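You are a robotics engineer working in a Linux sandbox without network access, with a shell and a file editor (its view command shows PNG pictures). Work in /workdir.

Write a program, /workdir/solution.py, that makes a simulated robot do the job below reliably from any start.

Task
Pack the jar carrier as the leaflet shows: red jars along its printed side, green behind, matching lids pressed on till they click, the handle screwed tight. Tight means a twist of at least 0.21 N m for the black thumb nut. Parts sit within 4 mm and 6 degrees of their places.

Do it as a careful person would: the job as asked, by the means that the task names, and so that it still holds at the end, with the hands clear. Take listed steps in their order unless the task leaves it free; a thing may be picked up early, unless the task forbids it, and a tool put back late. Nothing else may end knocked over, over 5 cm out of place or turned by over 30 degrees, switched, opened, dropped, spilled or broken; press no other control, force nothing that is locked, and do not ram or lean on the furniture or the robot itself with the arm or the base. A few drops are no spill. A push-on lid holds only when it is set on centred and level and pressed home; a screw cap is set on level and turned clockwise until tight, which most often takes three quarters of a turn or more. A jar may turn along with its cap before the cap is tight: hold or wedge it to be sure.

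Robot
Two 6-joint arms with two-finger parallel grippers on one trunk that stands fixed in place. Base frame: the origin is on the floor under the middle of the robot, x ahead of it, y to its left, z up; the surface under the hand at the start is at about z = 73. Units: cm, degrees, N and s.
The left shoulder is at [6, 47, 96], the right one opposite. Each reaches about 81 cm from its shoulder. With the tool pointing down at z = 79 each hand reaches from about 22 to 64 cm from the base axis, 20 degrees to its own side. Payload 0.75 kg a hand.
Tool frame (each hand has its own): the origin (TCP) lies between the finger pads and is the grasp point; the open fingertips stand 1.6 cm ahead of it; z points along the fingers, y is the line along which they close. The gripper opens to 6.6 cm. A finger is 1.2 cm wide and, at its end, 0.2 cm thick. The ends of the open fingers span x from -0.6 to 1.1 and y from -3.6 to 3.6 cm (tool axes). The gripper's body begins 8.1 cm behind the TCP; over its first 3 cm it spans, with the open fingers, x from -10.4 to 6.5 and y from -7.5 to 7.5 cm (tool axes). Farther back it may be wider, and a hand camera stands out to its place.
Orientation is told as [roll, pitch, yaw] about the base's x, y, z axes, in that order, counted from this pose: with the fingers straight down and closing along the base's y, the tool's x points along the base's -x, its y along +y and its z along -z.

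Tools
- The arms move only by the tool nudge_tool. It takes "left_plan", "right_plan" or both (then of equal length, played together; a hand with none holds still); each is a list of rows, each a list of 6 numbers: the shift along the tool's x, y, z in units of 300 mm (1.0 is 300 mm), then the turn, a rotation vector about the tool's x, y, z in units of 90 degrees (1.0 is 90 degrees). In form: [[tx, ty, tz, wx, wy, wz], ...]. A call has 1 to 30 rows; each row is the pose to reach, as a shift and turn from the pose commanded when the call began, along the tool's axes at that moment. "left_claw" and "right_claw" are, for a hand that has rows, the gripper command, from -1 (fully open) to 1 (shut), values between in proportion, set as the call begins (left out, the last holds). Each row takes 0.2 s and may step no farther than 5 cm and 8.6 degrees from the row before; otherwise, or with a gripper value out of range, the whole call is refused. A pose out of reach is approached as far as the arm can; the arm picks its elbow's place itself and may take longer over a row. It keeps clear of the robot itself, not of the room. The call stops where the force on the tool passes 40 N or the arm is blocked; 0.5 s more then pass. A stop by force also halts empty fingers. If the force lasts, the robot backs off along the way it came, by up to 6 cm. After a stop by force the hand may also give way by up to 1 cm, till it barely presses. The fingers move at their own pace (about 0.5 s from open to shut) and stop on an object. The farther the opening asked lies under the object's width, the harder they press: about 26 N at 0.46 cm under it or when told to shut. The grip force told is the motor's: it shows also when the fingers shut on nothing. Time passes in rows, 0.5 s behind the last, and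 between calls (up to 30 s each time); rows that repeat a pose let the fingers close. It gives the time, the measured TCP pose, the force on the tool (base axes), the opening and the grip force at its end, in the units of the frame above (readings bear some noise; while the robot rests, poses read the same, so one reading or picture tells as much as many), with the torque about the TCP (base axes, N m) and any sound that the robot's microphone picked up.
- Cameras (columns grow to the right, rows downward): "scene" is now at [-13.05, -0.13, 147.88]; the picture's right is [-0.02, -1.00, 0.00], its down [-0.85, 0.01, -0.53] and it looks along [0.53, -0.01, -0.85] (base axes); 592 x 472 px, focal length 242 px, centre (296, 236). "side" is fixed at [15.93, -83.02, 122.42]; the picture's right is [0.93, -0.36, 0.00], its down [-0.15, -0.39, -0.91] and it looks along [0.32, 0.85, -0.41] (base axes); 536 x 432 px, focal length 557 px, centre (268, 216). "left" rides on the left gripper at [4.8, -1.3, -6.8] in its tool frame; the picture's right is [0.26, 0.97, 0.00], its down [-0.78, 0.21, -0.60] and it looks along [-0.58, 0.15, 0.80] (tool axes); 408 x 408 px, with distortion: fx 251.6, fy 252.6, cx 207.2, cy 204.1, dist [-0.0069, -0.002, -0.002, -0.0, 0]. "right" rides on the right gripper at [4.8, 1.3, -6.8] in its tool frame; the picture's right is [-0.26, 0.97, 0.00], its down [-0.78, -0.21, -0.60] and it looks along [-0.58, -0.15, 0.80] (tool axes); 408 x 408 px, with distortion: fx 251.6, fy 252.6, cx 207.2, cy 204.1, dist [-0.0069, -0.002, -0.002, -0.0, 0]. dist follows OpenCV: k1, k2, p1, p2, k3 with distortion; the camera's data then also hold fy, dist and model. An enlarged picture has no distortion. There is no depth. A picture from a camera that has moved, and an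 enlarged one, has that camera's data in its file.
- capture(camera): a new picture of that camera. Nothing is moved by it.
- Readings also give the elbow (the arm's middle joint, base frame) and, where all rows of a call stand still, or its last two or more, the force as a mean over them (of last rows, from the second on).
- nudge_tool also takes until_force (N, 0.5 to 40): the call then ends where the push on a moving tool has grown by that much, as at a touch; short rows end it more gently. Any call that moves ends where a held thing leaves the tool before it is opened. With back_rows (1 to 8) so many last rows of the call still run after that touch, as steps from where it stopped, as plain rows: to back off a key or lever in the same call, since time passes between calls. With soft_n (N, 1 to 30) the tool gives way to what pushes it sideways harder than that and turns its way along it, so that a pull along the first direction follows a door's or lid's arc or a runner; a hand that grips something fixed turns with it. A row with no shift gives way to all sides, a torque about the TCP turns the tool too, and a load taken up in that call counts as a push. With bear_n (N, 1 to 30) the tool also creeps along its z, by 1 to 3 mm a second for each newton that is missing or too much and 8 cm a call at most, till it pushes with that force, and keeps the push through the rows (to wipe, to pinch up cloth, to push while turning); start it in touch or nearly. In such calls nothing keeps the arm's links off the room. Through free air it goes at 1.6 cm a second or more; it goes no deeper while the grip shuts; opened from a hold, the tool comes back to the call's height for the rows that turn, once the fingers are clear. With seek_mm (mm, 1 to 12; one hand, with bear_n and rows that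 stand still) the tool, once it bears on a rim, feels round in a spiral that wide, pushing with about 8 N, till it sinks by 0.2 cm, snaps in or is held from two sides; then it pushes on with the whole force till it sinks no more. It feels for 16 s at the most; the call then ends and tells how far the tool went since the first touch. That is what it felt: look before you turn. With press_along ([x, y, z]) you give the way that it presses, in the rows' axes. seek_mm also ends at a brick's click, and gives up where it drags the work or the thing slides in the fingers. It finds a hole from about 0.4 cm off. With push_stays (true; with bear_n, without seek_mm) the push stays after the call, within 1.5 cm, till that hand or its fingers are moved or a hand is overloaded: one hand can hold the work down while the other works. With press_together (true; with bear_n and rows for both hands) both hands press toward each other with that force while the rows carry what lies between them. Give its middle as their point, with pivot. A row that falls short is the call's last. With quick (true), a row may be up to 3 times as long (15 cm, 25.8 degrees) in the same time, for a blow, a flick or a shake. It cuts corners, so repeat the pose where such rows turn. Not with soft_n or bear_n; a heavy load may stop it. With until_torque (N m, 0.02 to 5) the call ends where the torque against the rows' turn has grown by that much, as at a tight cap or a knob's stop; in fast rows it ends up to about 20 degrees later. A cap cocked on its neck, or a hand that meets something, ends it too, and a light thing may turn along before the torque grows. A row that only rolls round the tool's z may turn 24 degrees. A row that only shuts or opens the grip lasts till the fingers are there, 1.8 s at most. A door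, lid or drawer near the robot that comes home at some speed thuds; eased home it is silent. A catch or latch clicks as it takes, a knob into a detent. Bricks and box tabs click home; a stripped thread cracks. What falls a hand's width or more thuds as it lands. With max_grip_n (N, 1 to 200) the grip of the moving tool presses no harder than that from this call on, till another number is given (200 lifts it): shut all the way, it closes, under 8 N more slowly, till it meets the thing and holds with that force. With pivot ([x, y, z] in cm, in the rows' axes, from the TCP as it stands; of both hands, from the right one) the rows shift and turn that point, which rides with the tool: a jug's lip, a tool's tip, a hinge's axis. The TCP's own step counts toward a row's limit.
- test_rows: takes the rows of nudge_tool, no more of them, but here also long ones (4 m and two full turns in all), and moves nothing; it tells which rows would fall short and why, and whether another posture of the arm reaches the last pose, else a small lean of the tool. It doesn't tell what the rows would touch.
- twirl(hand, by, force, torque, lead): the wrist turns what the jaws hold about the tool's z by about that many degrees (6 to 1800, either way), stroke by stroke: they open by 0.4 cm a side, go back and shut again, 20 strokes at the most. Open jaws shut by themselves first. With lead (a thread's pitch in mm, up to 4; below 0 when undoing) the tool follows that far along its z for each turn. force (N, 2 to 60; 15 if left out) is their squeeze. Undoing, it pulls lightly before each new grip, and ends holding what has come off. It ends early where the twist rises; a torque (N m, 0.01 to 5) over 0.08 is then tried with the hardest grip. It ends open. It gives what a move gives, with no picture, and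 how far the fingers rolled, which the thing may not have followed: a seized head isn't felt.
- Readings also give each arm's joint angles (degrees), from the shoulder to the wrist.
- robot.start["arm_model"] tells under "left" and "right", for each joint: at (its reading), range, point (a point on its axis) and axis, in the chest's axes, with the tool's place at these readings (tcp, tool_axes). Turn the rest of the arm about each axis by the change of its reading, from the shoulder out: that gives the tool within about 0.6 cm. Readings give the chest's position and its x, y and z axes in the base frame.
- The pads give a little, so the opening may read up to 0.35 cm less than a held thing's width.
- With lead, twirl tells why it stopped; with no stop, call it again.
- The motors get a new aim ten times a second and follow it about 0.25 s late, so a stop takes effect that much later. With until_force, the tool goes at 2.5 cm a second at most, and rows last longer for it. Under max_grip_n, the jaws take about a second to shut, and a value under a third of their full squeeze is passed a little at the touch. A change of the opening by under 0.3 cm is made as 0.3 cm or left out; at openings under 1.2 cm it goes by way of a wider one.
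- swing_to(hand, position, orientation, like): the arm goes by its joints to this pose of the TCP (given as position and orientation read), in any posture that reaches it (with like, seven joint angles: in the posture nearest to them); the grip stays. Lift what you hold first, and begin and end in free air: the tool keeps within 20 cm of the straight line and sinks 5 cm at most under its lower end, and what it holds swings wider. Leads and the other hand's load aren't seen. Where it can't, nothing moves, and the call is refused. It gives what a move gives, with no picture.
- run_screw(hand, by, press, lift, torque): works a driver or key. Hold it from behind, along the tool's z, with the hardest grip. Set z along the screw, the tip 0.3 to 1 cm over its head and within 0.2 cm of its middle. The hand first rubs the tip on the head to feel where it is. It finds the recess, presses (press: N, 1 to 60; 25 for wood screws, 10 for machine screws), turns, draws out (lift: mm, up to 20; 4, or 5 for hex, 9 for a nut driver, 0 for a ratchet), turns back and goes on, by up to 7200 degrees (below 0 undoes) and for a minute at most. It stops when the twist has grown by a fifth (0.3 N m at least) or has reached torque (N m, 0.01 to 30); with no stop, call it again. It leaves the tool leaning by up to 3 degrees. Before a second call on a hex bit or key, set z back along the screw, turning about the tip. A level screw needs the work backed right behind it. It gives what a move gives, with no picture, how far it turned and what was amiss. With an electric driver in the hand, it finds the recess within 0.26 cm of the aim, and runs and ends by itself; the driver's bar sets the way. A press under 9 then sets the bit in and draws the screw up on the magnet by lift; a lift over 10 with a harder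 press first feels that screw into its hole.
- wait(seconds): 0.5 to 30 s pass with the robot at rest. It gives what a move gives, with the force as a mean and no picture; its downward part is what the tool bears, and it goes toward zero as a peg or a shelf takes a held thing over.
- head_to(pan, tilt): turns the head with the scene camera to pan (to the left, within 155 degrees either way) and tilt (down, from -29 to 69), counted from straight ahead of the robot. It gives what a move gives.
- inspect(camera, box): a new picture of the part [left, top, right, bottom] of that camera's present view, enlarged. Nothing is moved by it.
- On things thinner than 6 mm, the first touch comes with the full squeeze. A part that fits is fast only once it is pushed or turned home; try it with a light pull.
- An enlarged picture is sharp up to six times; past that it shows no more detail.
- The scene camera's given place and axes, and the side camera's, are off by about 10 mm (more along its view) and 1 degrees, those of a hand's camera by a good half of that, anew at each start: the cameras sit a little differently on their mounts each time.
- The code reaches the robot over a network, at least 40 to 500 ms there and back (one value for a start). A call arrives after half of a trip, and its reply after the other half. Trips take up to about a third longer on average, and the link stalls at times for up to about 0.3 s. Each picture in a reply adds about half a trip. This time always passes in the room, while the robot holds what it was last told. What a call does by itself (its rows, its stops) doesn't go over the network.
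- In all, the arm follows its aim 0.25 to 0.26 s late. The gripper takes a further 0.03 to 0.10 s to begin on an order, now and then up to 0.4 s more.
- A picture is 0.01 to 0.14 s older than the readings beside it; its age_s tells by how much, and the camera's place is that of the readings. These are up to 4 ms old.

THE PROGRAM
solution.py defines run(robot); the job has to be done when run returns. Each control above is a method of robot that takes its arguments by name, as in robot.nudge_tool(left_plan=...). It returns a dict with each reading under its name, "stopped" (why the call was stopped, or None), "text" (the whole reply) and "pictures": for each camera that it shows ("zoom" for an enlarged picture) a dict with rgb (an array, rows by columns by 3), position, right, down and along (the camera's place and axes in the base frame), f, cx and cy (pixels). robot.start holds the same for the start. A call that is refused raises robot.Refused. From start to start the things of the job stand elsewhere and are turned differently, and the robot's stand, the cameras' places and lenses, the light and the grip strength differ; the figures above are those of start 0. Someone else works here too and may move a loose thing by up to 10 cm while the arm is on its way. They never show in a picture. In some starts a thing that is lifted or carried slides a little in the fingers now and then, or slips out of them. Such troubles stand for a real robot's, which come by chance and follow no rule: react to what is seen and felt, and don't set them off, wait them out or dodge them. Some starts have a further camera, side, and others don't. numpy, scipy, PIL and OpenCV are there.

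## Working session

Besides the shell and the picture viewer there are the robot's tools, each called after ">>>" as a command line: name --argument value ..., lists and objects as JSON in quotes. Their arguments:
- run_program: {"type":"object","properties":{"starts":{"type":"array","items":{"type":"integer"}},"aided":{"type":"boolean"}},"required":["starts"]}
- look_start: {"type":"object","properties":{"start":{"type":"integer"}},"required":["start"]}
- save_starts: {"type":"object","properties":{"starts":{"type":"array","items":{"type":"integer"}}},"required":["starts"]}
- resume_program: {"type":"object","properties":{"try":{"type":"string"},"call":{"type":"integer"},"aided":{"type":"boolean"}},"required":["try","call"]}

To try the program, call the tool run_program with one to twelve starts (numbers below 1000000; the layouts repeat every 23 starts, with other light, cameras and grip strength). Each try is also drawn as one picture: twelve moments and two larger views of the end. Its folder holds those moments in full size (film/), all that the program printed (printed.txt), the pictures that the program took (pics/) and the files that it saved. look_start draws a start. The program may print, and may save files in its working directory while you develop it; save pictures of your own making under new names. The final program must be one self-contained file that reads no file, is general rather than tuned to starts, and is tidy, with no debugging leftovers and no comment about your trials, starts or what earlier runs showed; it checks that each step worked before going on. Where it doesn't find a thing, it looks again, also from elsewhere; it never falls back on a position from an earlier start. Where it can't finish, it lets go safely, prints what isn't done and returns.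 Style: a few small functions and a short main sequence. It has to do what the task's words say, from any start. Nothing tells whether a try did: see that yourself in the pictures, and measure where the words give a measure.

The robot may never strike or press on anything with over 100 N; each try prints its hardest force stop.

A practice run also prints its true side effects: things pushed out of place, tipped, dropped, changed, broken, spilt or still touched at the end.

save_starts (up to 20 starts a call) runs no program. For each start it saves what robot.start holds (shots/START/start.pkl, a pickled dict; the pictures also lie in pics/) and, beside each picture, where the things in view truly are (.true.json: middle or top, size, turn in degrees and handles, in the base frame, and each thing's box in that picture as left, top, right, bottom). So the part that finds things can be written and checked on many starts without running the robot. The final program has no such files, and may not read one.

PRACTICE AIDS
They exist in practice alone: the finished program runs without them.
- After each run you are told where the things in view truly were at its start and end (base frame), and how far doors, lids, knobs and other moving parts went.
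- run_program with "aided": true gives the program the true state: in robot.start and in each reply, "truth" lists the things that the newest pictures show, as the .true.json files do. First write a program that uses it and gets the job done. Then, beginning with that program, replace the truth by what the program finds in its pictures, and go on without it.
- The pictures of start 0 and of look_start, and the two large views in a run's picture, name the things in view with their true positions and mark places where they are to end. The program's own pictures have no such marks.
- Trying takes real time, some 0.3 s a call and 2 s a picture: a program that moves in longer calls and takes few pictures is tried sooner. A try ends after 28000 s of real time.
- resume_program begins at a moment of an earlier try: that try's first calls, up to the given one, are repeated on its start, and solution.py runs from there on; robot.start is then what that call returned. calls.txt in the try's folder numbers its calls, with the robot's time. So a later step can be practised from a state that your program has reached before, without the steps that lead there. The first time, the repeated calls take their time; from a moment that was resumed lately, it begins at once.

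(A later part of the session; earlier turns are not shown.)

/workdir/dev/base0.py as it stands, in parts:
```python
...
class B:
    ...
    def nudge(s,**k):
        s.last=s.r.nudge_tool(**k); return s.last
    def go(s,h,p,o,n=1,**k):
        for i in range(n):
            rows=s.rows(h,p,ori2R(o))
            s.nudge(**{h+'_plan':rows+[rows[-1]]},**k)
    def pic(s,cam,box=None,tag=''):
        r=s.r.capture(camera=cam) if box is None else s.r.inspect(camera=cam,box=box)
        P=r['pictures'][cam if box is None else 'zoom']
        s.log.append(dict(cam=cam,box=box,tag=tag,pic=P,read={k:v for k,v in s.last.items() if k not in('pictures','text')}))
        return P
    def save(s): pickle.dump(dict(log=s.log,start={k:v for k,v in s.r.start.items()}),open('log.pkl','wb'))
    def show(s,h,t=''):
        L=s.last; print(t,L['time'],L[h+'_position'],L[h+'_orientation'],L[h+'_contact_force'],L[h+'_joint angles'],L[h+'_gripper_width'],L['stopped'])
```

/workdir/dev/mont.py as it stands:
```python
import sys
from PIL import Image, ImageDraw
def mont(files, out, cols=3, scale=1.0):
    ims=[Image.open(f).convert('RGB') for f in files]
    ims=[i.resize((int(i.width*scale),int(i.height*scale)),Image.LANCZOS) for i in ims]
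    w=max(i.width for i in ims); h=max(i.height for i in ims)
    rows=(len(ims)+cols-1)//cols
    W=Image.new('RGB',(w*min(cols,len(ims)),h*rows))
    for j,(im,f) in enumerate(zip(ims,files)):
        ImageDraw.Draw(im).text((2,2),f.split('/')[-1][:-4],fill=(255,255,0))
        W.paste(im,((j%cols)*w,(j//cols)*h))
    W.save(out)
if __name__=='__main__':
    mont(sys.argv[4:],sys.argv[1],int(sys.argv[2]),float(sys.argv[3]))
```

```bash
cd /workdir; cat dev/base0.py > solution.py; cat >> solution.py <<'EOF'
def run(robot):
    b=B(robot)
    b.go('left',[30,38,100],[0,0,0]); b.go('right',[30,-38,100],[0,0,0])
    for box in ([250,140,349,219],[200,150,299,229],[310,160,409,239],[170,110,430,260]): b.pic('scene',box)
    for box in ([235,150,385,300],[240,195,330,267],[285,205,375,277],[245,280,380,400]): b.pic('side',box)
    b.last=robot.swing_to(hand='right',position=[42,-10,92],orientation=[0,0,45]); print(b.last['text'])
    b.last=robot.wait(seconds=1); b.show('right','wait')
    b.last=robot.wait(seconds=3); b.show('right','wait')
    for ax in range(3):
        for sg in (1,-1):
            for i in range(10):
                row=[0]*6; row[ax]=sg*0.1/30
                b.nudge(right_plan=[row]); b.show('right',f'ax{ax} {sg}')
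    # gripper shape
    for yaw in (-20,70):
        b.go('right',[42,-25,95],[0,0,yaw],2); b.show('right')
        for claw in (-1,1):
            b.nudge(right_plan=[[0]*6]*4,right_claw=claw); b.show('right')
            b.pic('side',[120,20,400,280],tag='grip'); b.pic('right',tag='grip')
        b.nudge(right_plan=[[0]*6]*4,right_claw=-1)
    # views
    for h,other,park in (('right','left',None),('left','right',[30,-38,100])):
        if park: b.go(other,park,[0,0,0])
        sg=1 if h=='right' else -1
        for p,o in [([44,-14,97],[0,0,45]),([46,-11,93],[0,0,45]),([44,-7,93],[0,0,20]),([38,-2,93],[0,0,0]),([52,-16,96],[0,0,85]),([50,-6,94],[0,-20,45]),([50,-6,94],[0,-20,80]),
                    ([46,-2,92],[0,-25,10]),([46,-6,90],[0,-35,45]),([38,-22,98],[0,0,40]),([38,-16,86],[0,0,45]),([44,-14,97],[0,0,45])]:
            p=[p[0],p[1]*sg,p[2]]; o=[0,o[1],o[2]*sg]
            b.go(h,p,o,2); b.show(h,str((p,o))); b.pic(h)
    b.save()
EOF
```

```text
(no output)
```

>>> run_program --starts '[0]' --aided true

```text
start 0: the program ran to its end; ended at 152 s after 164 calls; force stops 0; side effects: none; picture: runs/004_start0/film.png
truly, at the start (base frame, cm): jar carrier middle [54.0, -1.0, 80.5], turned -90.0 degrees; long divider middle [46.9, -26.4, 75.4], turned -88.0 degrees; short divider middle [39.9, -26.6, 75.4], turned -88.0 degrees; short divider middle [43.4, -26.5, 75.4], turned -88.0 degrees; smooth paste jar middle [39.7, 14.7, 76.4], turned 81.0 degrees; smooth paste jar middle [49.1, 17.3, 76.4], turned -91.0 degrees; smooth paste jar middle [61.2, 15.3, 76.4], turned -95.0 degrees; crunchy paste jar middle [41.9, 25.0, 76.4], turned -94.0 degrees; crunchy paste jar middle [51.5, 25.4, 76.4], turned -117.0 degrees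; crunchy paste jar middle [61.7, 23.0, 76.4], turned 5.0 degrees; carrier handle middle [55.6, 31.7, 73.8], turned -1.0 degrees; red jar lid middle [53.4, -17.6, 73.7], turned -77.0 degrees; red jar lid middle [40.8, -14.7, 73.7], turned -100.0 degrees; red jar lid middle [53.7, -35.2, 73.7], turned -87.0 degrees; green jar lid middle [61.6, -17.0, 73.7], turned -95.0 degrees; green jar lid middle [54.3, -27.2, 73.7], turned -90.0 degrees
truly, at the end (base frame, cm): jar carrier middle [54.0, -1.0, 80.5], turned -90.0 degrees; long divider middle [46.9, -26.4, 75.4], turned -88.0 degrees; short divider middle [39.9, -26.6, 75.4], turned -88.0 degrees; short divider middle [43.4, -26.5, 75.4], turned -88.0 degrees; smooth paste jar middle [39.7, 14.7, 76.4], turned 81.0 degrees; smooth paste jar middle [49.1, 17.3, 76.4], turned -91.0 degrees; smooth paste jar middle [61.2, 15.3, 76.4], turned -95.0 degrees; crunchy paste jar middle [41.9, 25.0, 76.4], turned -94.0 degrees; crunchy paste jar middle [51.5, 25.4, 76.4], turned -117.0 degrees; crunchy paste jar middle [61.7, 23.0, 76.4], turned 5.0 degrees; carrier handle middle [55.6, 31.7, 73.8], turned -1.0 degrees; red jar lid middle [53.4, -17.6, 73.7], turned -77.0 degrees; red jar lid middle [40.8, -14.7, 73.7], turned -100.0 degrees; red jar lid middle [53.7, -35.2, 73.7], turned -87.0 degrees; green jar lid middle [61.6, -17.0, 73.7], turned -95.0 degrees; green jar lid middle [54.3, -27.2, 73.7], turned -90.0 degrees
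5, -0.9] [38.6, 43.1, 0.0, 48.8, 13.6, 73.3, -43.8] 6.6 None
([46, -2, 92], [0, -25, 10]) 102.2 [46.2, -2.1, 92.05] [-0.3, -25.0, 10.0] [-3.3, -4.8, -1.0] [53.8, 41.3, 0.0, 57.2, -19.2, 64.4, 49.6] 6.6 None
([46, -6, 90], [0, -35, 45]) 105.1 [45.95, -5.97, 89.86] [0.2, -34.8, 44.9] [2.4, 4.0, -0.6] [45.9, 27.5, 0.0, 89.4, -0.6, 28.3, 1.3] 6.6 None
([38, -22, 98], [0, 0, 40]) 108.1 [37.87, -22.17, 98.47] [-0.2, -0.6, 40.0] [-2.2, -2.6, -0.5] [38.0, 9.5, 0.0, 92.4, -0.2, 77.6, -2.0] 6.6 None
([38, -16, 86], [0, 0, 45]) 110.8 [38.12, -15.96, 85.98] [-0.2, 0.0, 45.2] [-2.7, -1.9, -0.3] [44.1, 25.7, 0.0, 93.2, -0.2, 61.1, -1.1] 6.6 None
([44, -14, 97], [0, 0, 45]) 113.5 [43.95, -13.95, 96.97] [-0.1, 0.1, 45.2] [-3.1, -1.9, -1.0] [41.1, 30.6, 0.0, 62.9, -0.1, 86.6, -4.1] 6.6 None
([44, 14, 97], [0, 0, -45]) 119.0 [44.08, 14.09, 96.96] [0.1, 0.1, -44.7] [-2.0, 1.9, -0.3] [40.9, 30.6, 0.0, 62.9, -0.2, 86.6, -3.8] 6.6 None
([46, 11, 93], [0, 0, -45]) 121.3 [45.98, 10.84, 93.02] [0.2, 0.1, -45.4] [-4.2, 3.7, -1.4] [42.2, 40.6, 0.0, 53.1, -0.2, 86.5, -3.3] 6.6 None
([44, 7, 93], [0, 0, -20]) 123.9 [44.16, 6.98, 92.68] [0.0, 0.0, -19.6] [2.8, -2.3, 0.4] [46.3, 44.7, 0.0, 46.2, 0.0, 89.1, 26.7] 6.6 None
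([38, 2, 93], [0, 0, 0]) 126.5 [37.61, 2.01, 92.51] [0.7, 0.6, -0.4] [-0.8, 0.3, -2.0] [54.9, 44.7, 0.0, 46.5, 0.1, 89.7, 54.5] 6.6 None
([52, 16, 96], [0, 0, -85]) 130.7 [52.19, 16.17, 96.07] [-0.2, 0.0, -84.6] [-5.8, 4.3, -1.3] [33.7, 46.4, 0.0, 36.6, 0.1, 97.3, -50.9] 6.6 None
([50, 6, 94], [0, -20, -45]) 133.8 [49.98, 6.23, 93.65] [0.2, -19.7, -44.8] [0.4, -0.9, -2.2] [42.7, 38.8, 0.0, 57.3, 0.6, 64.3, -2.4] 6.6 None
([50, 6, 94], [0, -20, -80]) 136.7 [50.07, 5.87, 94.26] [0.1, -20.1, -80.3] [-4.2, 1.8, -0.9] [38.7, 43.5, 0.0, 47.7, 13.6, 73.9, -43.7] 6.6 None
([46, 2, 92], [0, -25, -10]) 140.6 [45.97, 2.03, 91.96] [0.1, -24.9, -9.9] [-3.1, 5.1, -0.2] [53.9, 41.1, 0.0, 57.8, -19.0, 64.1, 49.8] 6.6 None
([46, 6, 90], [0, -35, -45]) 143.4 [45.76, 5.74, 90.03] [-0.1, -34.9, -45.1] [2.1, -3.3, -0.8] [46.3, 27.4, 0.0, 89.3, -1.2, 28.5, 2.0] 6.6 None
([38, 22, 98], [0, 0, -40]) 146.3 [37.84, 22.24, 98.02] [-0.1, 0.1, -40.1] [-0.2, 0.0, -1.9] [37.8, 10.1, 0.0, 92.5, 0.1, 77.6, -2.3] 6.6 None
([38, 16, 86], [0, 0, -45]) 148.9 [38.37, 15.93, 86.27] [0.2, -0.7, -44.9] [-0.2, 0.0, 1.6] [43.9, 25.5, 0.0, 93.0, -0.2, 60.9, -0.9] 6.6 None
([44, 14, 97], [0, 0, -45]) 151.6 [44.05, 14.03, 96.97] [-0.1, 0.4, -44.7] [-4.2, 2.7, -0.3] [40.9, 31.0, 0.0, 62.3, 0.1, 87.2, -3.9] 6.6 None
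```

```bash
cd /workdir; ls runs; ls runs/004*; cat runs/004*/printed.txt | grep -v '^left_\|^chest'
```

```text
002_start0
003_start0
004_start0
calls.txt
film
film.png
log.pkl
pics
printed.txt
solution.py
time: 6.7
right_position: [41.69, -10.42, 90.99]
right_orientation: [-0.2, 1.5, 44.6]
right_contact_force: [-3.2, -4.5, -1.1]
right_wrist_torque: [0.05, 0.0, -0.05]
right_gripper_width: 6.6
right_grasp_force: 0.1
right_joint angles: [45.7, 35.4, 0.0, 66.2, -0.1, 79.9, 1.1]
right_elbow: [21.53, -31.1, 117.0]
head pan, tilt: [-0.9, 58.2]
wait 8.3 [41.74, -10.37, 91.06] [-0.2, 1.4, 44.6] [-3.1, -3.6, -0.1] [45.7, 35.5, 0.0, 65.9, -0.2, 80.0, 1.1] 6.6 None
wait 11.8 [41.76, -10.34, 91.07] [-0.2, 1.4, 44.6] [-1.9, -2.8, -0.5] [45.8, 35.6, 0.0, 65.8, -0.2, 80.1, 1.1] 6.6 None
ax0 1 12.6 [41.78, -10.32, 91.07] [-0.2, 1.3, 44.6] [-0.6, -0.3, 0.4] [45.8, 35.6, 0.0, 65.8, -0.2, 80.0, 1.1] 6.6 None
ax0 1 13.4 [41.76, -10.36, 90.88] [-0.2, 1.4, 44.6] [2.6, 1.9, 1.8] [45.8, 35.6, 0.0, 66.1, -0.2, 79.7, 1.1] 6.6 None
ax0 1 14.2 [41.71, -10.42, 90.74] [-0.2, 1.5, 44.6] [2.2, 2.7, 0.5] [45.8, 35.6, 0.0, 66.4, -0.2, 79.6, 1.1] 6.6 None
ax0 1 14.9 [41.7, -10.42, 90.73] [-0.2, 1.5, 44.7] [2.4, 1.9, 1.0] [45.8, 35.6, 0.0, 66.4, -0.2, 79.6, 1.1] 6.6 None
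ax0 1 15.7 [41.7, -10.43, 90.73] [-0.2, 1.5, 44.7] [1.8, 2.4, 0.1] [45.8, 35.6, 0.0, 66.4, -0.2, 79.6, 1.1] 6.6 None
ax0 1 16.5 [41.51, -10.6, 90.43] [-0.2, 2.0, 44.7] [3.8, 3.7, -1.2] [45.8, 35.6, 0.0, 67.1, -0.2, 79.4, 1.1] 6.6 None
ax0 1 17.3 [41.41, -10.72, 90.19] [-0.2, 2.2, 44.7] [5.2, 3.7, -0.1] [45.8, 35.5, 0.0, 67.7, -0.2, 79.1, 1.1] 6.6 None
ax0 1 18.1 [41.34, -10.78, 90.23] [-0.2, 2.2, 44.7] [4.5, 3.9, 0.7] [45.8, 35.3, 0.0, 68.0, -0.2, 79.0, 1.1] 6.6 None
ax0 1 18.9 [41.34, -10.78, 90.2] [-0.2, 2.1, 44.7] [3.5, 4.2, -0.2] [45.8, 35.2, 0.0, 68.1, -0.2, 78.9, 1.1] 6.6 None
ax0 1 19.6 [41.21, -10.88, 90.15] [-0.2, 2.2, 44.7] [3.3, 4.8, -0.3] [45.8, 35.0, 0.0, 68.7, -0.2, 78.6, 1.1] 6.6 None
ax0 -1 20.4 [41.2, -10.89, 90.15] [-0.2, 2.2, 44.7] [3.8, 3.5, 0.1] [45.8, 34.9, 0.0, 68.7, -0.2, 78.6, 1.1] 6.6 None
ax0 -1 21.2 [41.2, -10.89, 90.16] [-0.2, 2.2, 44.7] [1.3, 1.3, -0.2] [45.8, 34.9, 0.0, 68.7, -0.2, 78.6, 1.1] 6.6 None
ax0 -1 21.9 [41.14, -10.91, 90.17] [-0.2, 2.4, 44.7] [-0.2, -1.5, -1.5] [45.8, 34.9, 0.0, 68.7, -0.2, 78.8, 1.1] 6.6 None
ax0 -1 22.7 [41.25, -10.85, 90.4] [-0.2, 2.2, 44.7] [-1.6, -0.7, -0.8] [45.8, 34.9, 0.0, 68.3, -0.2, 79.1, 1.1] 6.6 None
ax0 -1 23.5 [41.27, -10.8, 90.55] [-0.2, 2.0, 44.7] [-1.7, -1.1, -1.9] [45.8, 34.9, 0.0, 68.0, -0.2, 79.2, 1.1] 6.6 None
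ax0 -1 24.3 [41.4, -10.69, 90.78] [-0.2, 1.8, 44.7] [-2.5, -3.0, -0.6] [45.8, 34.9, 0.0, 67.6, -0.2, 79.4, 1.1] 6.6 None
ax0 -1 25.1 [41.51, -10.56, 91.09] [-0.2, 1.5, 44.7] [-3.2, -2.6, -0.7] [45.8, 34.9, 0.0, 67.0, -0.2, 79.7, 1.1] 6.6 None
ax0 -1 25.9 [41.6, -10.48, 91.01] [-0.2, 1.4, 44.7] [-4.5, -4.3, -2.0] [45.8, 35.2, 0.0, 66.6, -0.2, 79.7, 1.1] 6.6 None
ax0 -1 26.6 [41.68, -10.38, 91.02] [-0.2, 1.4, 44.7] [-3.6, -3.7, -0.5] [45.8, 35.5, 0.0, 66.0, -0.2, 80.0, 1.1] 6.6 None
ax0 -1 27.4 [41.72, -10.34, 91.04] [-0.2, 1.4, 44.7] [-3.3, -4.4, -1.2] [45.8, 35.6, 0.0, 65.8, -0.2, 80.1, 1.1] 6.6 None
ax1 1 28.2 [41.79, -10.3, 90.98] [-0.2, 1.5, 44.7] [-4.2, -4.3, -0.4] [45.8, 35.8, 0.0, 65.6, -0.2, 80.1, 1.1] 6.6 None
ax1 1 29.0 [41.79, -10.29, 90.98] [-0.2, 1.4, 44.7] [-2.8, -3.6, -0.2] [45.8, 35.8, 0.0, 65.6, -0.2, 80.2, 1.1] 6.6 None
ax1 1 29.8 [41.73, -10.21, 91.01] [-0.2, 1.4, 44.8] [0.2, 0.1, 0.2] [45.9, 35.8, 0.0, 65.5, -0.2, 80.1, 1.1] 6.6 None
ax1 1 30.7 [41.69, -10.12, 90.99] [-0.2, 1.4, 44.8] [-0.2, -0.2, 0.0] [46.0, 35.8, 0.0, 65.5, -0.2, 80.1, 1.2] 6.6 None
ax1 1 31.5 [41.65, -10.05, 90.98] [-0.2, 1.3, 44.8] [1.9, 1.4, 1.1] [46.1, 35.8, 0.0, 65.5, -0.2, 80.0, 1.3] 6.6 None
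ax1 1 32.3 [41.52, -9.95, 90.97] [-0.2, 1.3, 44.8] [-0.5, -0.5, 0.2] [46.3, 35.8, 0.0, 65.6, -0.2, 80.0, 1.4] 6.6 None
ax1 1 33.1 [41.41, -9.89, 90.97] [-0.2, 1.4, 44.8] [-1.2, -1.3, -0.6] [46.4, 35.8, 0.0, 65.6, -0.2, 80.1, 1.6] 6.6 None
ax1 1 33.9 [41.41, -9.88, 90.96] [-0.2, 1.3, 44.8] [0.5, 1.7, 0.3] [46.5, 35.8, 0.0, 65.6, -0.2, 80.0, 1.6] 6.6 None
ax1 1 34.6 [41.31, -9.73, 90.95] [-0.2, 1.4, 44.8] [-0.6, 0.7, 1.4] [46.6, 35.8, 0.0, 65.6, -0.2, 80.0, 1.8] 6.6 None
ax1 1 35.4 [41.28, -9.7, 90.94] [-0.3, 1.4, 44.8] [-0.9, -1.6, -0.1] [46.7, 35.8, 0.0, 65.6, -0.2, 80.0, 1.8] 6.6 None
ax1 -1 36.2 [41.22, -9.72, 90.93] [-0.3, 1.4, 44.8] [-1.3, -1.7, 0.6] [46.7, 35.8, 0.0, 65.6, -0.2, 80.1, 1.9] 6.6 None
ax1 -1 37.0 [41.22, -9.71, 90.93] [-0.3, 1.4, 44.8] [-0.2, -0.8, 0.2] [46.7, 35.8, 0.0, 65.6, -0.2, 80.1, 1.9] 6.6 None
ax1 -1 37.8 [41.21, -9.73, 90.93] [-0.3, 1.5, 44.8] [-1.4, -3.0, 0.3] [46.7, 35.8, 0.0, 65.6, -0.2, 80.2, 1.9] 6.6 None
ax1 -1 38.5 [41.21, -9.73, 90.94] [-0.3, 1.5, 44.8] [-1.5, -1.3, -0.1] [46.7, 35.8, 0.0, 65.5, -0.2, 80.2, 1.8] 6.6 None
ax1 -1 39.3 [41.2, -9.75, 90.94] [-0.3, 1.5, 44.9] [-2.8, -2.7, -0.4] [46.7, 35.8, 0.0, 65.5, -0.2, 80.2, 1.8] 6.6 None
ax1 -1 40.1 [41.26, -9.74, 90.94] [-0.3, 1.4, 45.0] [-1.1, -0.3, 0.5] [46.6, 35.8, 0.0, 65.5, -0.2, 80.1, 1.7] 6.6 None
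ax1 -1 40.9 [41.34, -9.81, 90.96] [-0.3, 1.4, 44.9] [-1.1, -0.3, 0.4] [46.5, 35.8, 0.0, 65.5, -0.2, 80.1, 1.6] 6.6 None
ax1 -1 41.7 [41.5, -9.97, 90.97] [-0.3, 1.5, 44.9] [-1.7, 0.2, 0.0] [46.3, 35.8, 0.0, 65.5, -0.2, 80.2, 1.4] 6.6 None
ax1 -1 42.4 [41.5, -9.97, 90.97] [-0.3, 1.5, 44.9] [-1.3, -0.9, 0.2] [46.3, 35.9, 0.0, 65.5, -0.2, 80.2, 1.4] 6.6 None
ax1 -1 43.2 [41.53, -9.99, 90.97] [-0.3, 1.5, 45.0] [-2.7, -2.2, -0.2] [46.3, 35.9, 0.0, 65.5, -0.2, 80.2, 1.3] 6.6 None
ax2 1 44.0 [41.55, -10.01, 90.97] [-0.3, 1.4, 45.0] [-1.4, -0.4, -0.5] [46.2, 35.9, 0.0, 65.5, -0.2, 80.2, 1.3] 6.6 None
ax2 1 44.8 [41.57, -9.97, 90.95] [-0.3, 1.3, 45.0] [-0.8, -0.1, 0.2] [46.2, 35.9, 0.0, 65.5, -0.2, 80.0, 1.2] 6.6 None
ax2 1 45.6 [41.66, -9.96, 90.87] [-0.2, 1.0, 45.1] [-0.8, -0.3, 0.3] [46.2, 35.9, 0.0, 65.6, -0.2, 79.6, 1.1] 6.6 None
ax2 1 46.4 [41.73, -9.96, 90.85] [-0.1, 1.0, 45.1] [1.1, 1.3, 1.1] [46.0, 35.9, 0.0, 65.7, 0.0, 79.4, 0.9] 6.6 None
ax2 1 47.2 [41.73, -9.97, 90.83] [-0.1, 1.0, 45.1] [1.1, 0.5, 0.5] [46.0, 35.9, 0.0, 65.7, 0.0, 79.4, 0.9] 6.6 None
ax2 1 48.0 [41.75, -10.06, 90.64] [-0.1, 1.0, 45.1] [0.5, -0.7, 1.0] [46.0, 35.9, 0.0, 66.0, 0.0, 79.1, 0.8] 6.6 None
ax2 1 48.9 [41.71, -10.05, 90.52] [0.0, 1.0, 45.1] [1.0, 1.3, 0.8] [46.0, 35.9, 0.0, 66.2, 0.0, 78.9, 0.8] 6.6 None
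ax2 1 49.7 [41.73, -10.03, 90.5] [0.0, 0.9, 45.1] [0.8, 1.3, 1.6] [46.0, 35.9, 0.0, 66.2, 0.0, 78.8, 0.8] 6.6 None
ax2 1 50.5 [41.74, -10.05, 90.38] [0.0, 0.9, 45.1] [0.4, 0.8, 0.7] [46.0, 35.9, 0.0, 66.5, 0.0, 78.6, 0.8] 6.6 None
ax2 1 51.5 [41.7, -10.09, 90.23] [0.0, 1.0, 45.1] [-0.5, -0.2, 0.3] [46.0, 35.9, 0.0, 66.7, 0.0, 78.3, 0.8] 6.6 None
ax2 -1 52.2 [41.69, -10.1, 90.22] [0.0, 1.0, 45.1] [-0.2, -0.8, -0.1] [46.0, 35.9, 0.0, 66.7, 0.0, 78.4, 0.8] 6.6 None
ax2 -1 53.0 [41.64, -10.17, 90.22] [0.0, 1.3, 45.1] [-2.1, -1.3, -0.2] [46.0, 35.9, 0.0, 66.7, 0.0, 78.6, 0.8] 6.6 None
ax2 -1 53.8 [41.59, -10.24, 90.25] [0.0, 1.5, 45.1] [-3.0, -2.4, -1.2] [45.9, 35.9, 0.0, 66.7, 0.0, 78.9, 0.8] 6.6 None
ax2 -1 54.7 [41.6, -10.23, 90.26] [0.0, 1.5, 45.1] [-1.8, -1.4, -0.7] [45.9, 36.0, 0.0, 66.7, 0.0, 78.9, 0.8] 6.6 None
ax2 -1 55.4 [41.6, -10.24, 90.27] [0.0, 1.5, 45.1] [-1.8, -1.3, -0.2] [45.9, 36.0, 0.0, 66.7, 0.0, 78.9, 0.8] 6.6 None
ax2 -1 56.2 [41.58, -10.29, 90.31] [0.0, 1.7, 45.1] [-2.6, -2.2, -0.4] [45.9, 36.0, 0.0, 66.6, 0.0, 79.2, 0.8] 6.6 None
ax2 -1 57.0 [41.54, -10.34, 90.33] [0.0, 1.9, 45.1] [-2.5, -2.0, -2.3] [45.9, 36.0, 0.0, 66.5, 0.0, 79.4, 0.8] 6.6 None
ax2 -1 57.8 [41.52, -10.32, 90.34] [0.0, 2.0, 45.1] [-1.1, -1.2, -0.5] [45.9, 36.0, 0.0, 66.5, 0.0, 79.5, 0.8] 6.6 None
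ax2 -1 58.6 [41.57, -10.27, 90.6] [0.0, 1.9, 45.0] [-2.1, -2.9, -0.2] [45.9, 36.0, 0.0, 66.0, 0.0, 79.9, 0.8] 6.6 None
ax2 -1 59.4 [41.57, -10.27, 90.61] [0.0, 1.9, 45.0] [-1.7, -1.1, -1.0] [45.9, 36.0, 0.0, 66.0, 0.0, 79.9, 0.8] 6.6 None
 63.0 [41.92, -25.0, 94.94] [-0.1, 0.2, -20.0] [2.6, 2.2, -1.4] [31.4, 14.8, 0.0, 91.7, 0.1, 73.7, 51.3] 6.6 None
 64.4 [41.92, -25.03, 94.95] [-0.1, 0.2, -20.0] [3.1, 1.8, -0.6] [31.4, 14.8, 0.0, 91.7, 0.1, 73.7, 51.3] 6.6 None
 66.4 [41.92, -25.07, 94.99] [-0.1, 0.2, -20.1] [1.5, 1.9, -0.1] [31.3, 14.8, 0.0, 91.8, 0.1, 73.7, 51.3] 0.0 None
 72.7 [42.01, -25.12, 95.15] [0.0, 0.0, 70.1] [-1.4, -0.4, -0.9] [31.3, 14.6, 0.0, 91.7, 0.0, 73.7, -38.9] 6.6 None
 74.1 [42.02, -25.11, 95.17] [0.0, -0.1, 70.1] [-1.8, -0.2, -0.3] [31.3, 14.6, 0.0, 91.7, 0.0, 73.7, -38.9] 6.6 None
 76.1 [42.04, -25.09, 95.19] [-0.1, -0.1, 70.1] [-1.0, -0.7, -1.1] [31.3, 14.6, 0.0, 91.6, 0.0, 73.7, -38.9] 0.0 None
([44, -14, 97], [0, 0, 45]) 80.7 [43.95, -13.85, 97.09] [-0.1, 0.2, 45.2] [-3.8, -3.7, -1.2] [41.2, 30.9, 0.0, 62.2, -0.1, 87.1, -4.1] 6.6 None
([46, -11, 93], [0, 0, 45]) 83.0 [46.07, -10.72, 92.44] [0.2, 0.3, 45.2] [4.6, 2.5, -0.4] [42.1, 41.3, 0.0, 52.8, 0.2, 86.2, -3.2] 6.6 None
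([44, -7, 93], [0, 0, 20]) 85.6 [44.0, -6.94, 92.96] [-0.2, 0.0, 20.0] [-3.6, -3.8, -0.8] [46.6, 44.4, 0.0, 46.2, -0.2, 89.5, 26.6] 6.6 None
([38, -2, 93], [0, 0, 0]) 88.1 [37.86, -2.0, 92.65] [-0.4, 0.2, 0.1] [0.0, 0.0, -1.5] [54.7, 44.5, 0.0, 46.6, -0.1, 89.3, 54.6] 6.6 None
([52, -16, 96], [0, 0, 85]) 92.4 [52.17, -16.28, 96.14] [-0.1, -0.1, 84.5] [-5.6, -3.2, -1.7] [33.7, 45.6, 0.0, 37.9, 0.0, 96.4, -50.9] 6.6 None
([50, -6, 94], [0, -20, 45]) 95.5 [49.79, -5.86, 93.79] [-0.1, -19.9, 45.1] [5.7, 4.8, 0.5] [43.0, 38.8, 0.0, 57.1, 0.7, 64.2, -2.4] 6.6 None
([50, -6, 94], [0, -20, 80]) 98.3 [50.05, -6.05, 94.11] [-0.1, -20.1, 80.2] [-4.3, -4.5, -0.9] [38.6, 43.1, 0.0, 48.8, 13.6, 73.3, -43.8] 6.6 None
([46, -2, 92], [0, -25, 10]) 102.2 [46.2, -2.1, 92.05] [-0.3, -25.0, 10.0] [-3.3, -4.8, -1.0] [53.8, 41.3, 0.0, 57.2, -19.2, 64.4, 49.6] 6.6 None
([46, -6, 90], [0, -35, 45]) 105.1 [45.95, -5.97, 89.86] [0.2, -34.8, 44.9] [2.4, 4.0, -0.6] [45.9, 27.5, 0.0, 89.4, -0.6, 28.3, 1.3] 6.6 None
([38, -22, 98], [0, 0, 40]) 108.1 [37.87, -22.17, 98.47] [-0.2, -0.6, 40.0] [-2.2, -2.6, -0.5] [38.0, 9.5, 0.0, 92.4, -0.2, 77.6, -2.0] 6.6 None
([38, -16, 86], [0, 0, 45]) 110.8 [38.12, -15.96, 85.98] [-0.2, 0.0, 45.2] [-2.7, -1.9, -0.3] [44.1, 25.7, 0.0, 93.2, -0.2, 61.1, -1.1] 6.6 None
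([44, -14, 97], [0, 0, 45]) 113.5 [43.95, -13.95, 96.97] [-0.1, 0.1, 45.2] [-3.1, -1.9, -1.0] [41.1, 30.6, 0.0, 62.9, -0.1, 86.6, -4.1] 6.6 None
([44, 14, 97], [0, 0, -45]) 119.0 [44.08, 14.09, 96.96] [0.1, 0.1, -44.7] [-2.0, 1.9, -0.3] [40.9, 30.6, 0.0, 62.9, -0.2, 86.6, -3.8] 6.6 None
([46, 11, 93], [0, 0, -45]) 121.3 [45.98, 10.84, 93.02] [0.2, 0.1, -45.4] [-4.2, 3.7, -1.4] [42.2, 40.6, 0.0, 53.1, -0.2, 86.5, -3.3] 6.6 None
([44, 7, 93], [0, 0, -20]) 123.9 [44.16, 6.98, 92.68] [0.0, 0.0, -19.6] [2.8, -2.3, 0.4] [46.3, 44.7, 0.0, 46.2, 0.0, 89.1, 26.7] 6.6 None
([38, 2, 93], [0, 0, 0]) 126.5 [37.61, 2.01, 92.51] [0.7, 0.6, -0.4] [-0.8, 0.3, -2.0] [54.9, 44.7, 0.0, 46.5, 0.1, 89.7, 54.5] 6.6 None
([52, 16, 96], [0, 0, -85]) 130.7 [52.19, 16.17, 96.07] [-0.2, 0.0, -84.6] [-5.8, 4.3, -1.3] [33.7, 46.4, 0.0, 36.6, 0.1, 97.3, -50.9] 6.6 None
([50, 6, 94], [0, -20, -45]) 133.8 [49.98, 6.23, 93.65] [0.2, -19.7, -44.8] [0.4, -0.9, -2.2] [42.7, 38.8, 0.0, 57.3, 0.6, 64.3, -2.4] 6.6 None
([50, 6, 94], [0, -20, -80]) 136.7 [50.07, 5.87, 94.26] [0.1, -20.1, -80.3] [-4.2, 1.8, -0.9] [38.7, 43.5, 0.0, 47.7, 13.6, 73.9, -43.7] 6.6 None
([46, 2, 92], [0, -25, -10]) 140.6 [45.97, 2.03, 91.96] [0.1, -24.9, -9.9] [-3.1, 5.1, -0.2] [53.9, 41.1, 0.0, 57.8, -19.0, 64.1, 49.8] 6.6 None
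([46, 6, 90], [0, -35, -45]) 143.4 [45.76, 5.74, 90.03] [-0.1, -34.9, -45.1] [2.1, -3.3, -0.8] [46.3, 27.4, 0.0, 89.3, -1.2, 28.5, 2.0] 6.6 None
([38, 22, 98], [0, 0, -40]) 146.3 [37.84, 22.24, 98.02] [-0.1, 0.1, -40.1] [-0.2, 0.0, -1.9] [37.8, 10.1, 0.0, 92.5, 0.1, 77.6, -2.3] 6.6 None
([38, 16, 86], [0, 0, -45]) 148.9 [38.37, 15.93, 86.27] [0.2, -0.7, -44.9] [-0.2, 0.0, 1.6] [43.9, 25.5, 0.0, 93.0, -0.2, 60.9, -0.9] 6.6 None
([44, 14, 97], [0, 0, -45]) 151.6 [44.05, 14.03, 96.97] [-0.1, 0.4, -44.7] [-4.2, 2.7, -0.3] [40.9, 31.0, 0.0, 62.3, 0.1, 87.2, -3.9] 6.6 None
```

```bash
cd /workdir; ls runs/004_start0/pics/*.png | xargs -n1 basename | tr '\n' ' '; cd runs/004_start0/pics; python3 /workdir/dev/mont.py /tmp/a.png 4 0.9 $(ls *.png | sed -n 13,20p)
```

```text
000_left.png 000_right.png 000_scene.png 000_side.png 003_zoom.png 004_zoom.png 005_zoom.png 006_zoom.png 007_zoom.png 008_zoom.png 009_zoom.png 010_zoom.png 088_zoom.png 089_right.png 091_zoom.png 092_right.png 099_zoom.png 100_right.png 102_zoom.png 103_right.png 108_right.png 111_right.png 115_right.png 118_right.png 122_right.png 125_right.png 129_right.png 132_right.png 136_right.png 139_right.png 143_right.png 146_right.png 151_left.png 154_left.png 158_left.png 161_left.png 165_left.png 168_left.png 172_left.png 175_left.png 178_left.png 182_left.png 185_left.png 188_left.png 
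```

View /tmp/a.png

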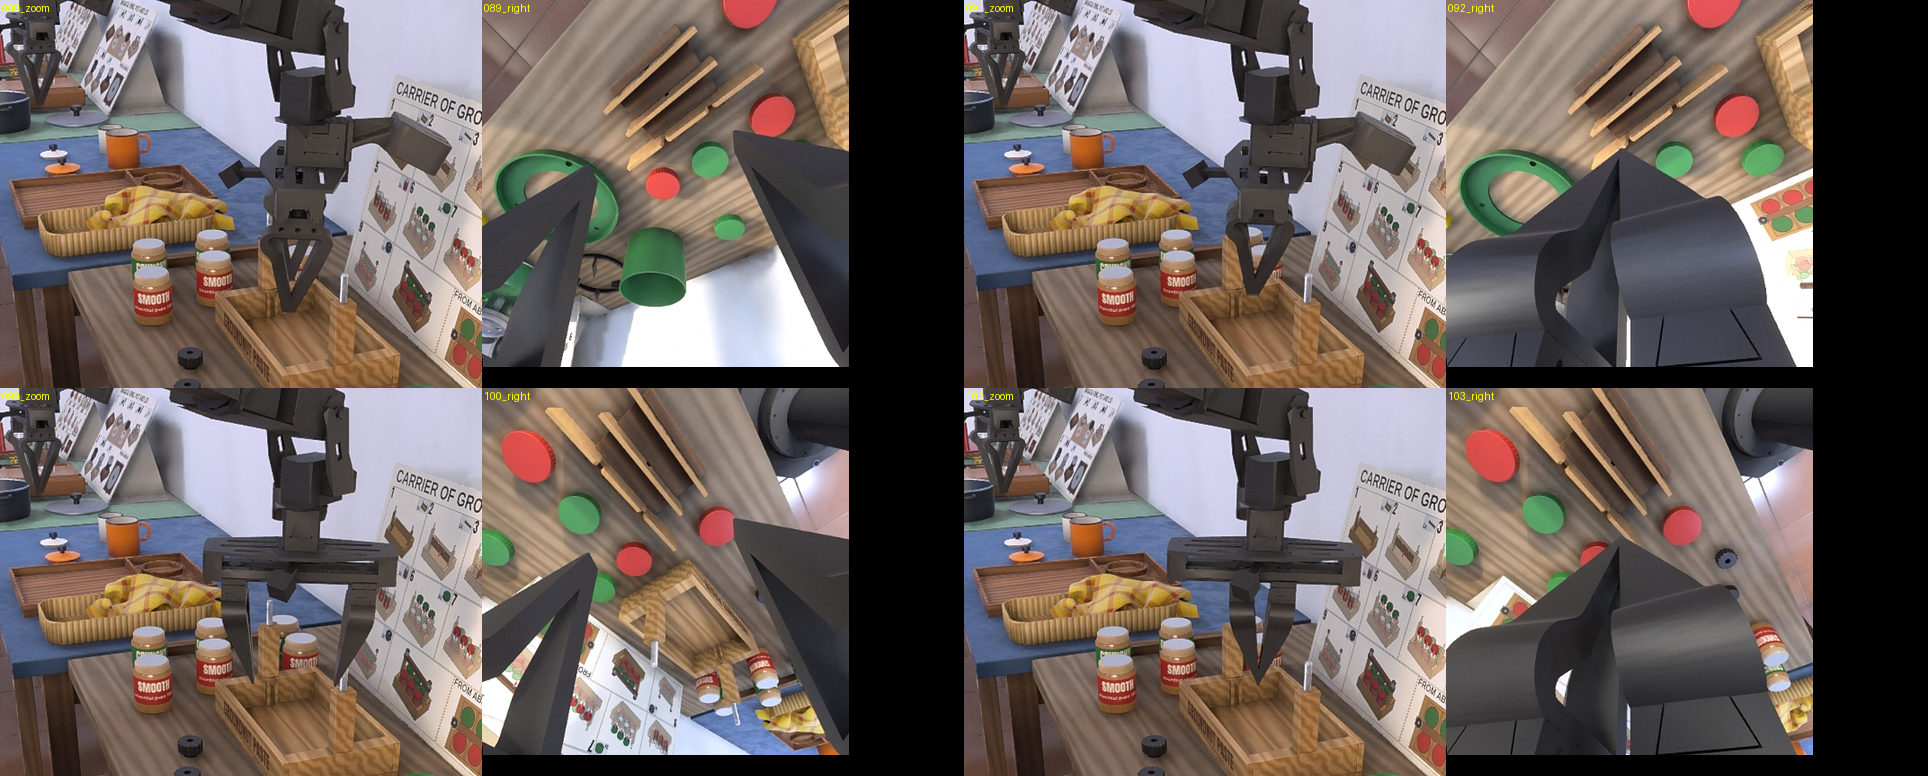

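```bash
cd /workdir/runs/004_start0/pics; python3 -c "
from PIL import Image
W=Image.new('RGB',(1800,900))
for j,f in enumerate(['091','099','102']):
    im=Image.open(f+'_zoom.png').crop((200,50,520,350)).resize((960,900),Image.LANCZOS)
    W.paste(im.crop((100 if j==0 else 0,0,960,900)) if j==0 else im.crop((30,0,720,900)) if j==1 else im.crop((250,0,520,900)),([0,850,1530][j],0))
W.save('/tmp/a.png')"; python3 /workdir/dev/mont.py /tmp/b.png 4 1.0 $(ls *right.png | sed -n 6,17p)
```

```text
(no output)
```

View /tmp/a.png

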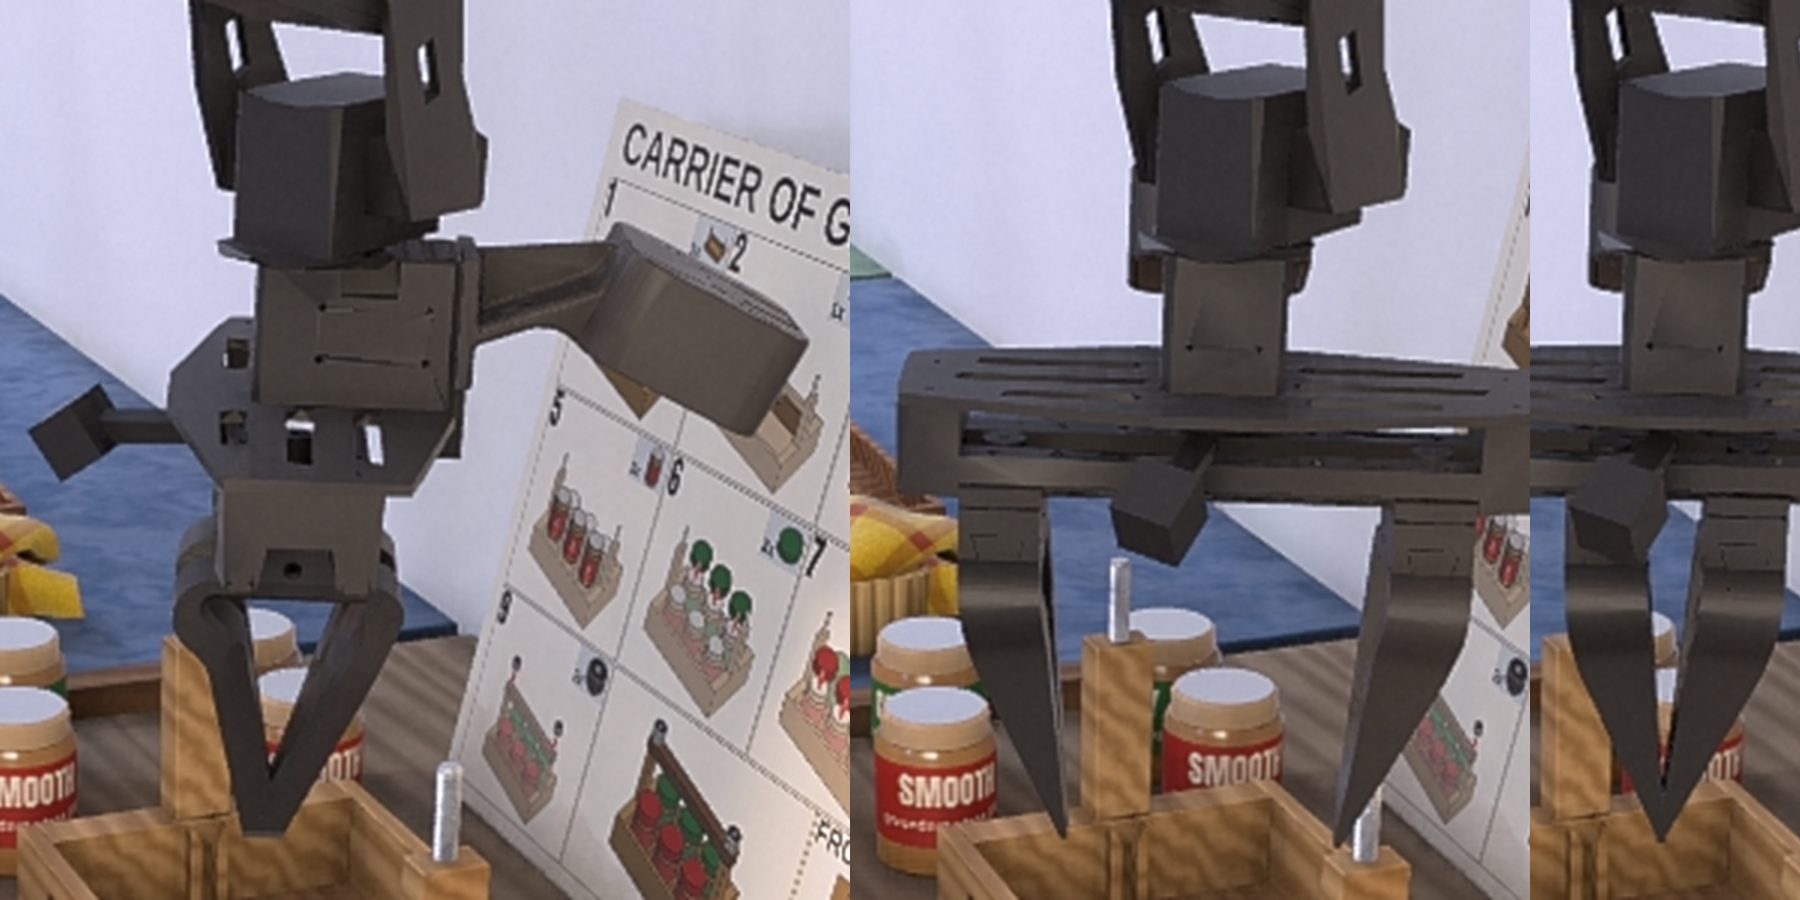

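View /tmp/b.png

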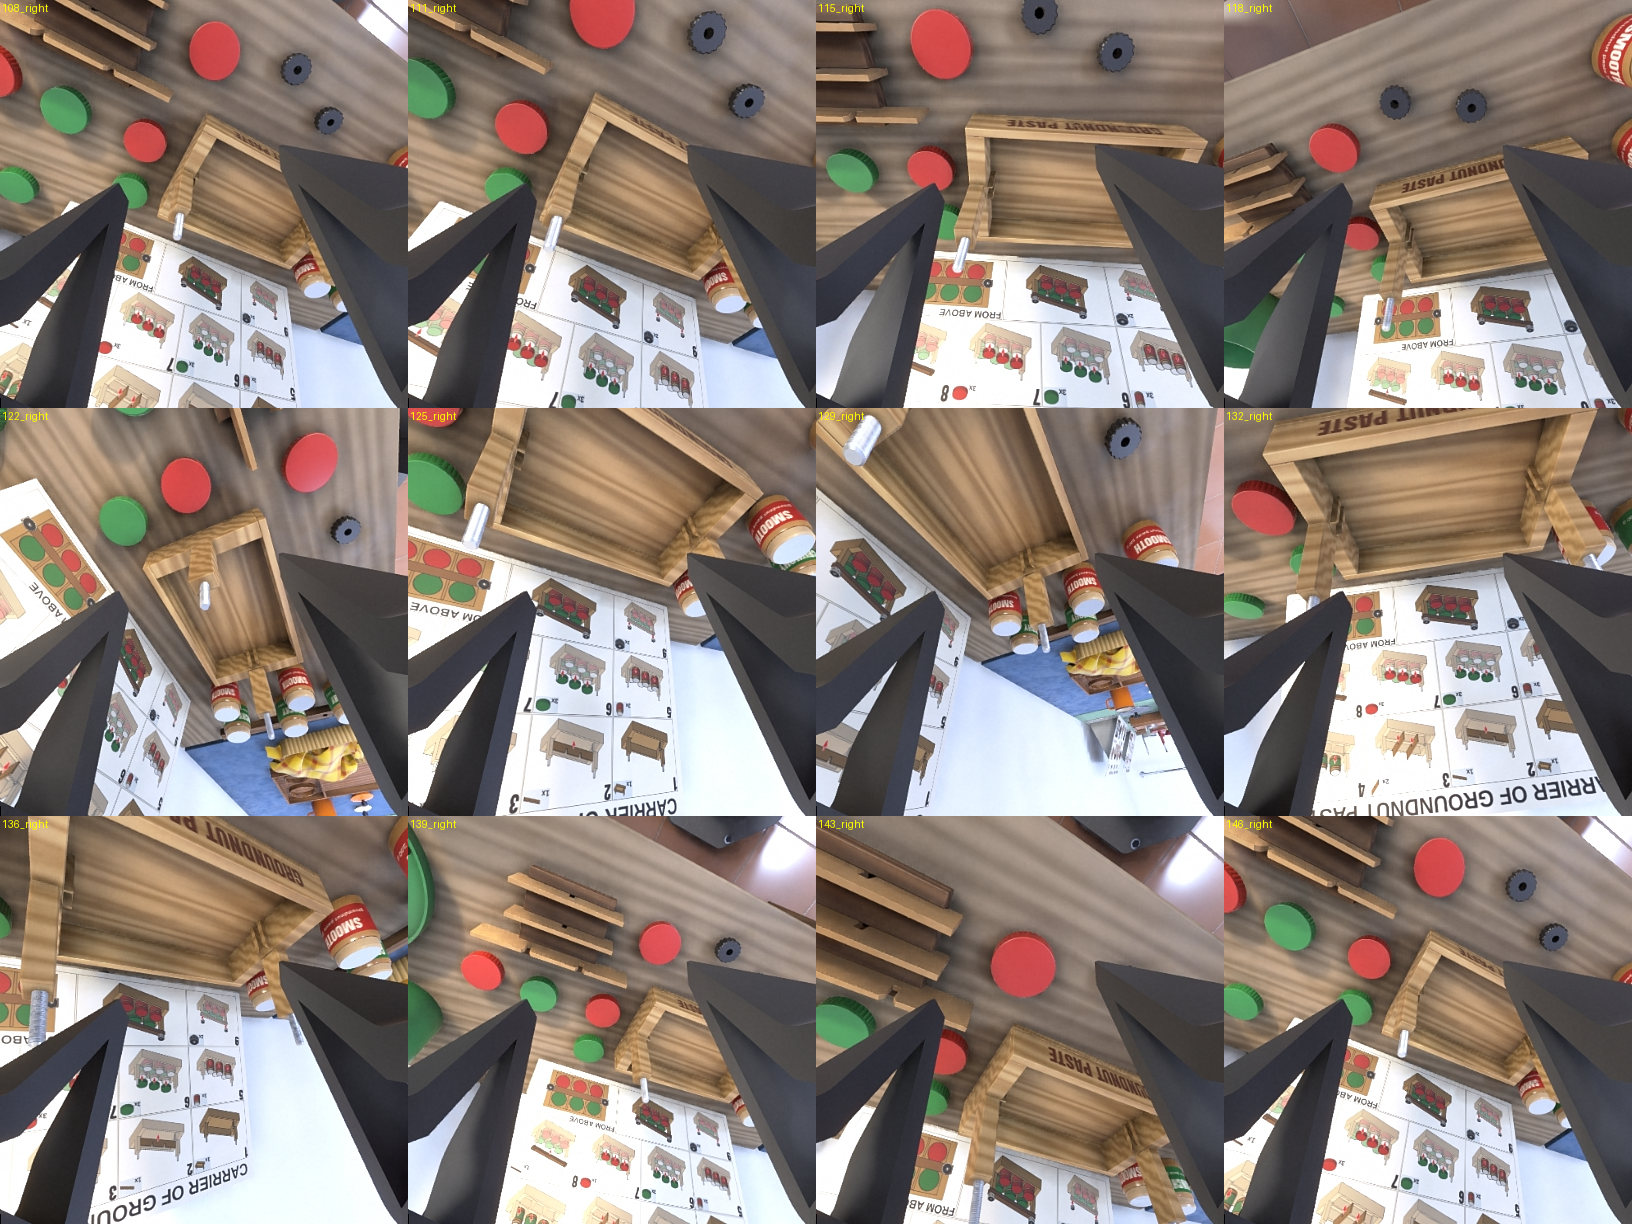

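```bash
cd /workdir/runs/004_start0/pics; python3 /workdir/dev/mont.py /tmp/a.png 2 1.7 008_zoom.png 009_zoom.png 003_zoom.png 010_zoom.png
```

```text
(no output)
```

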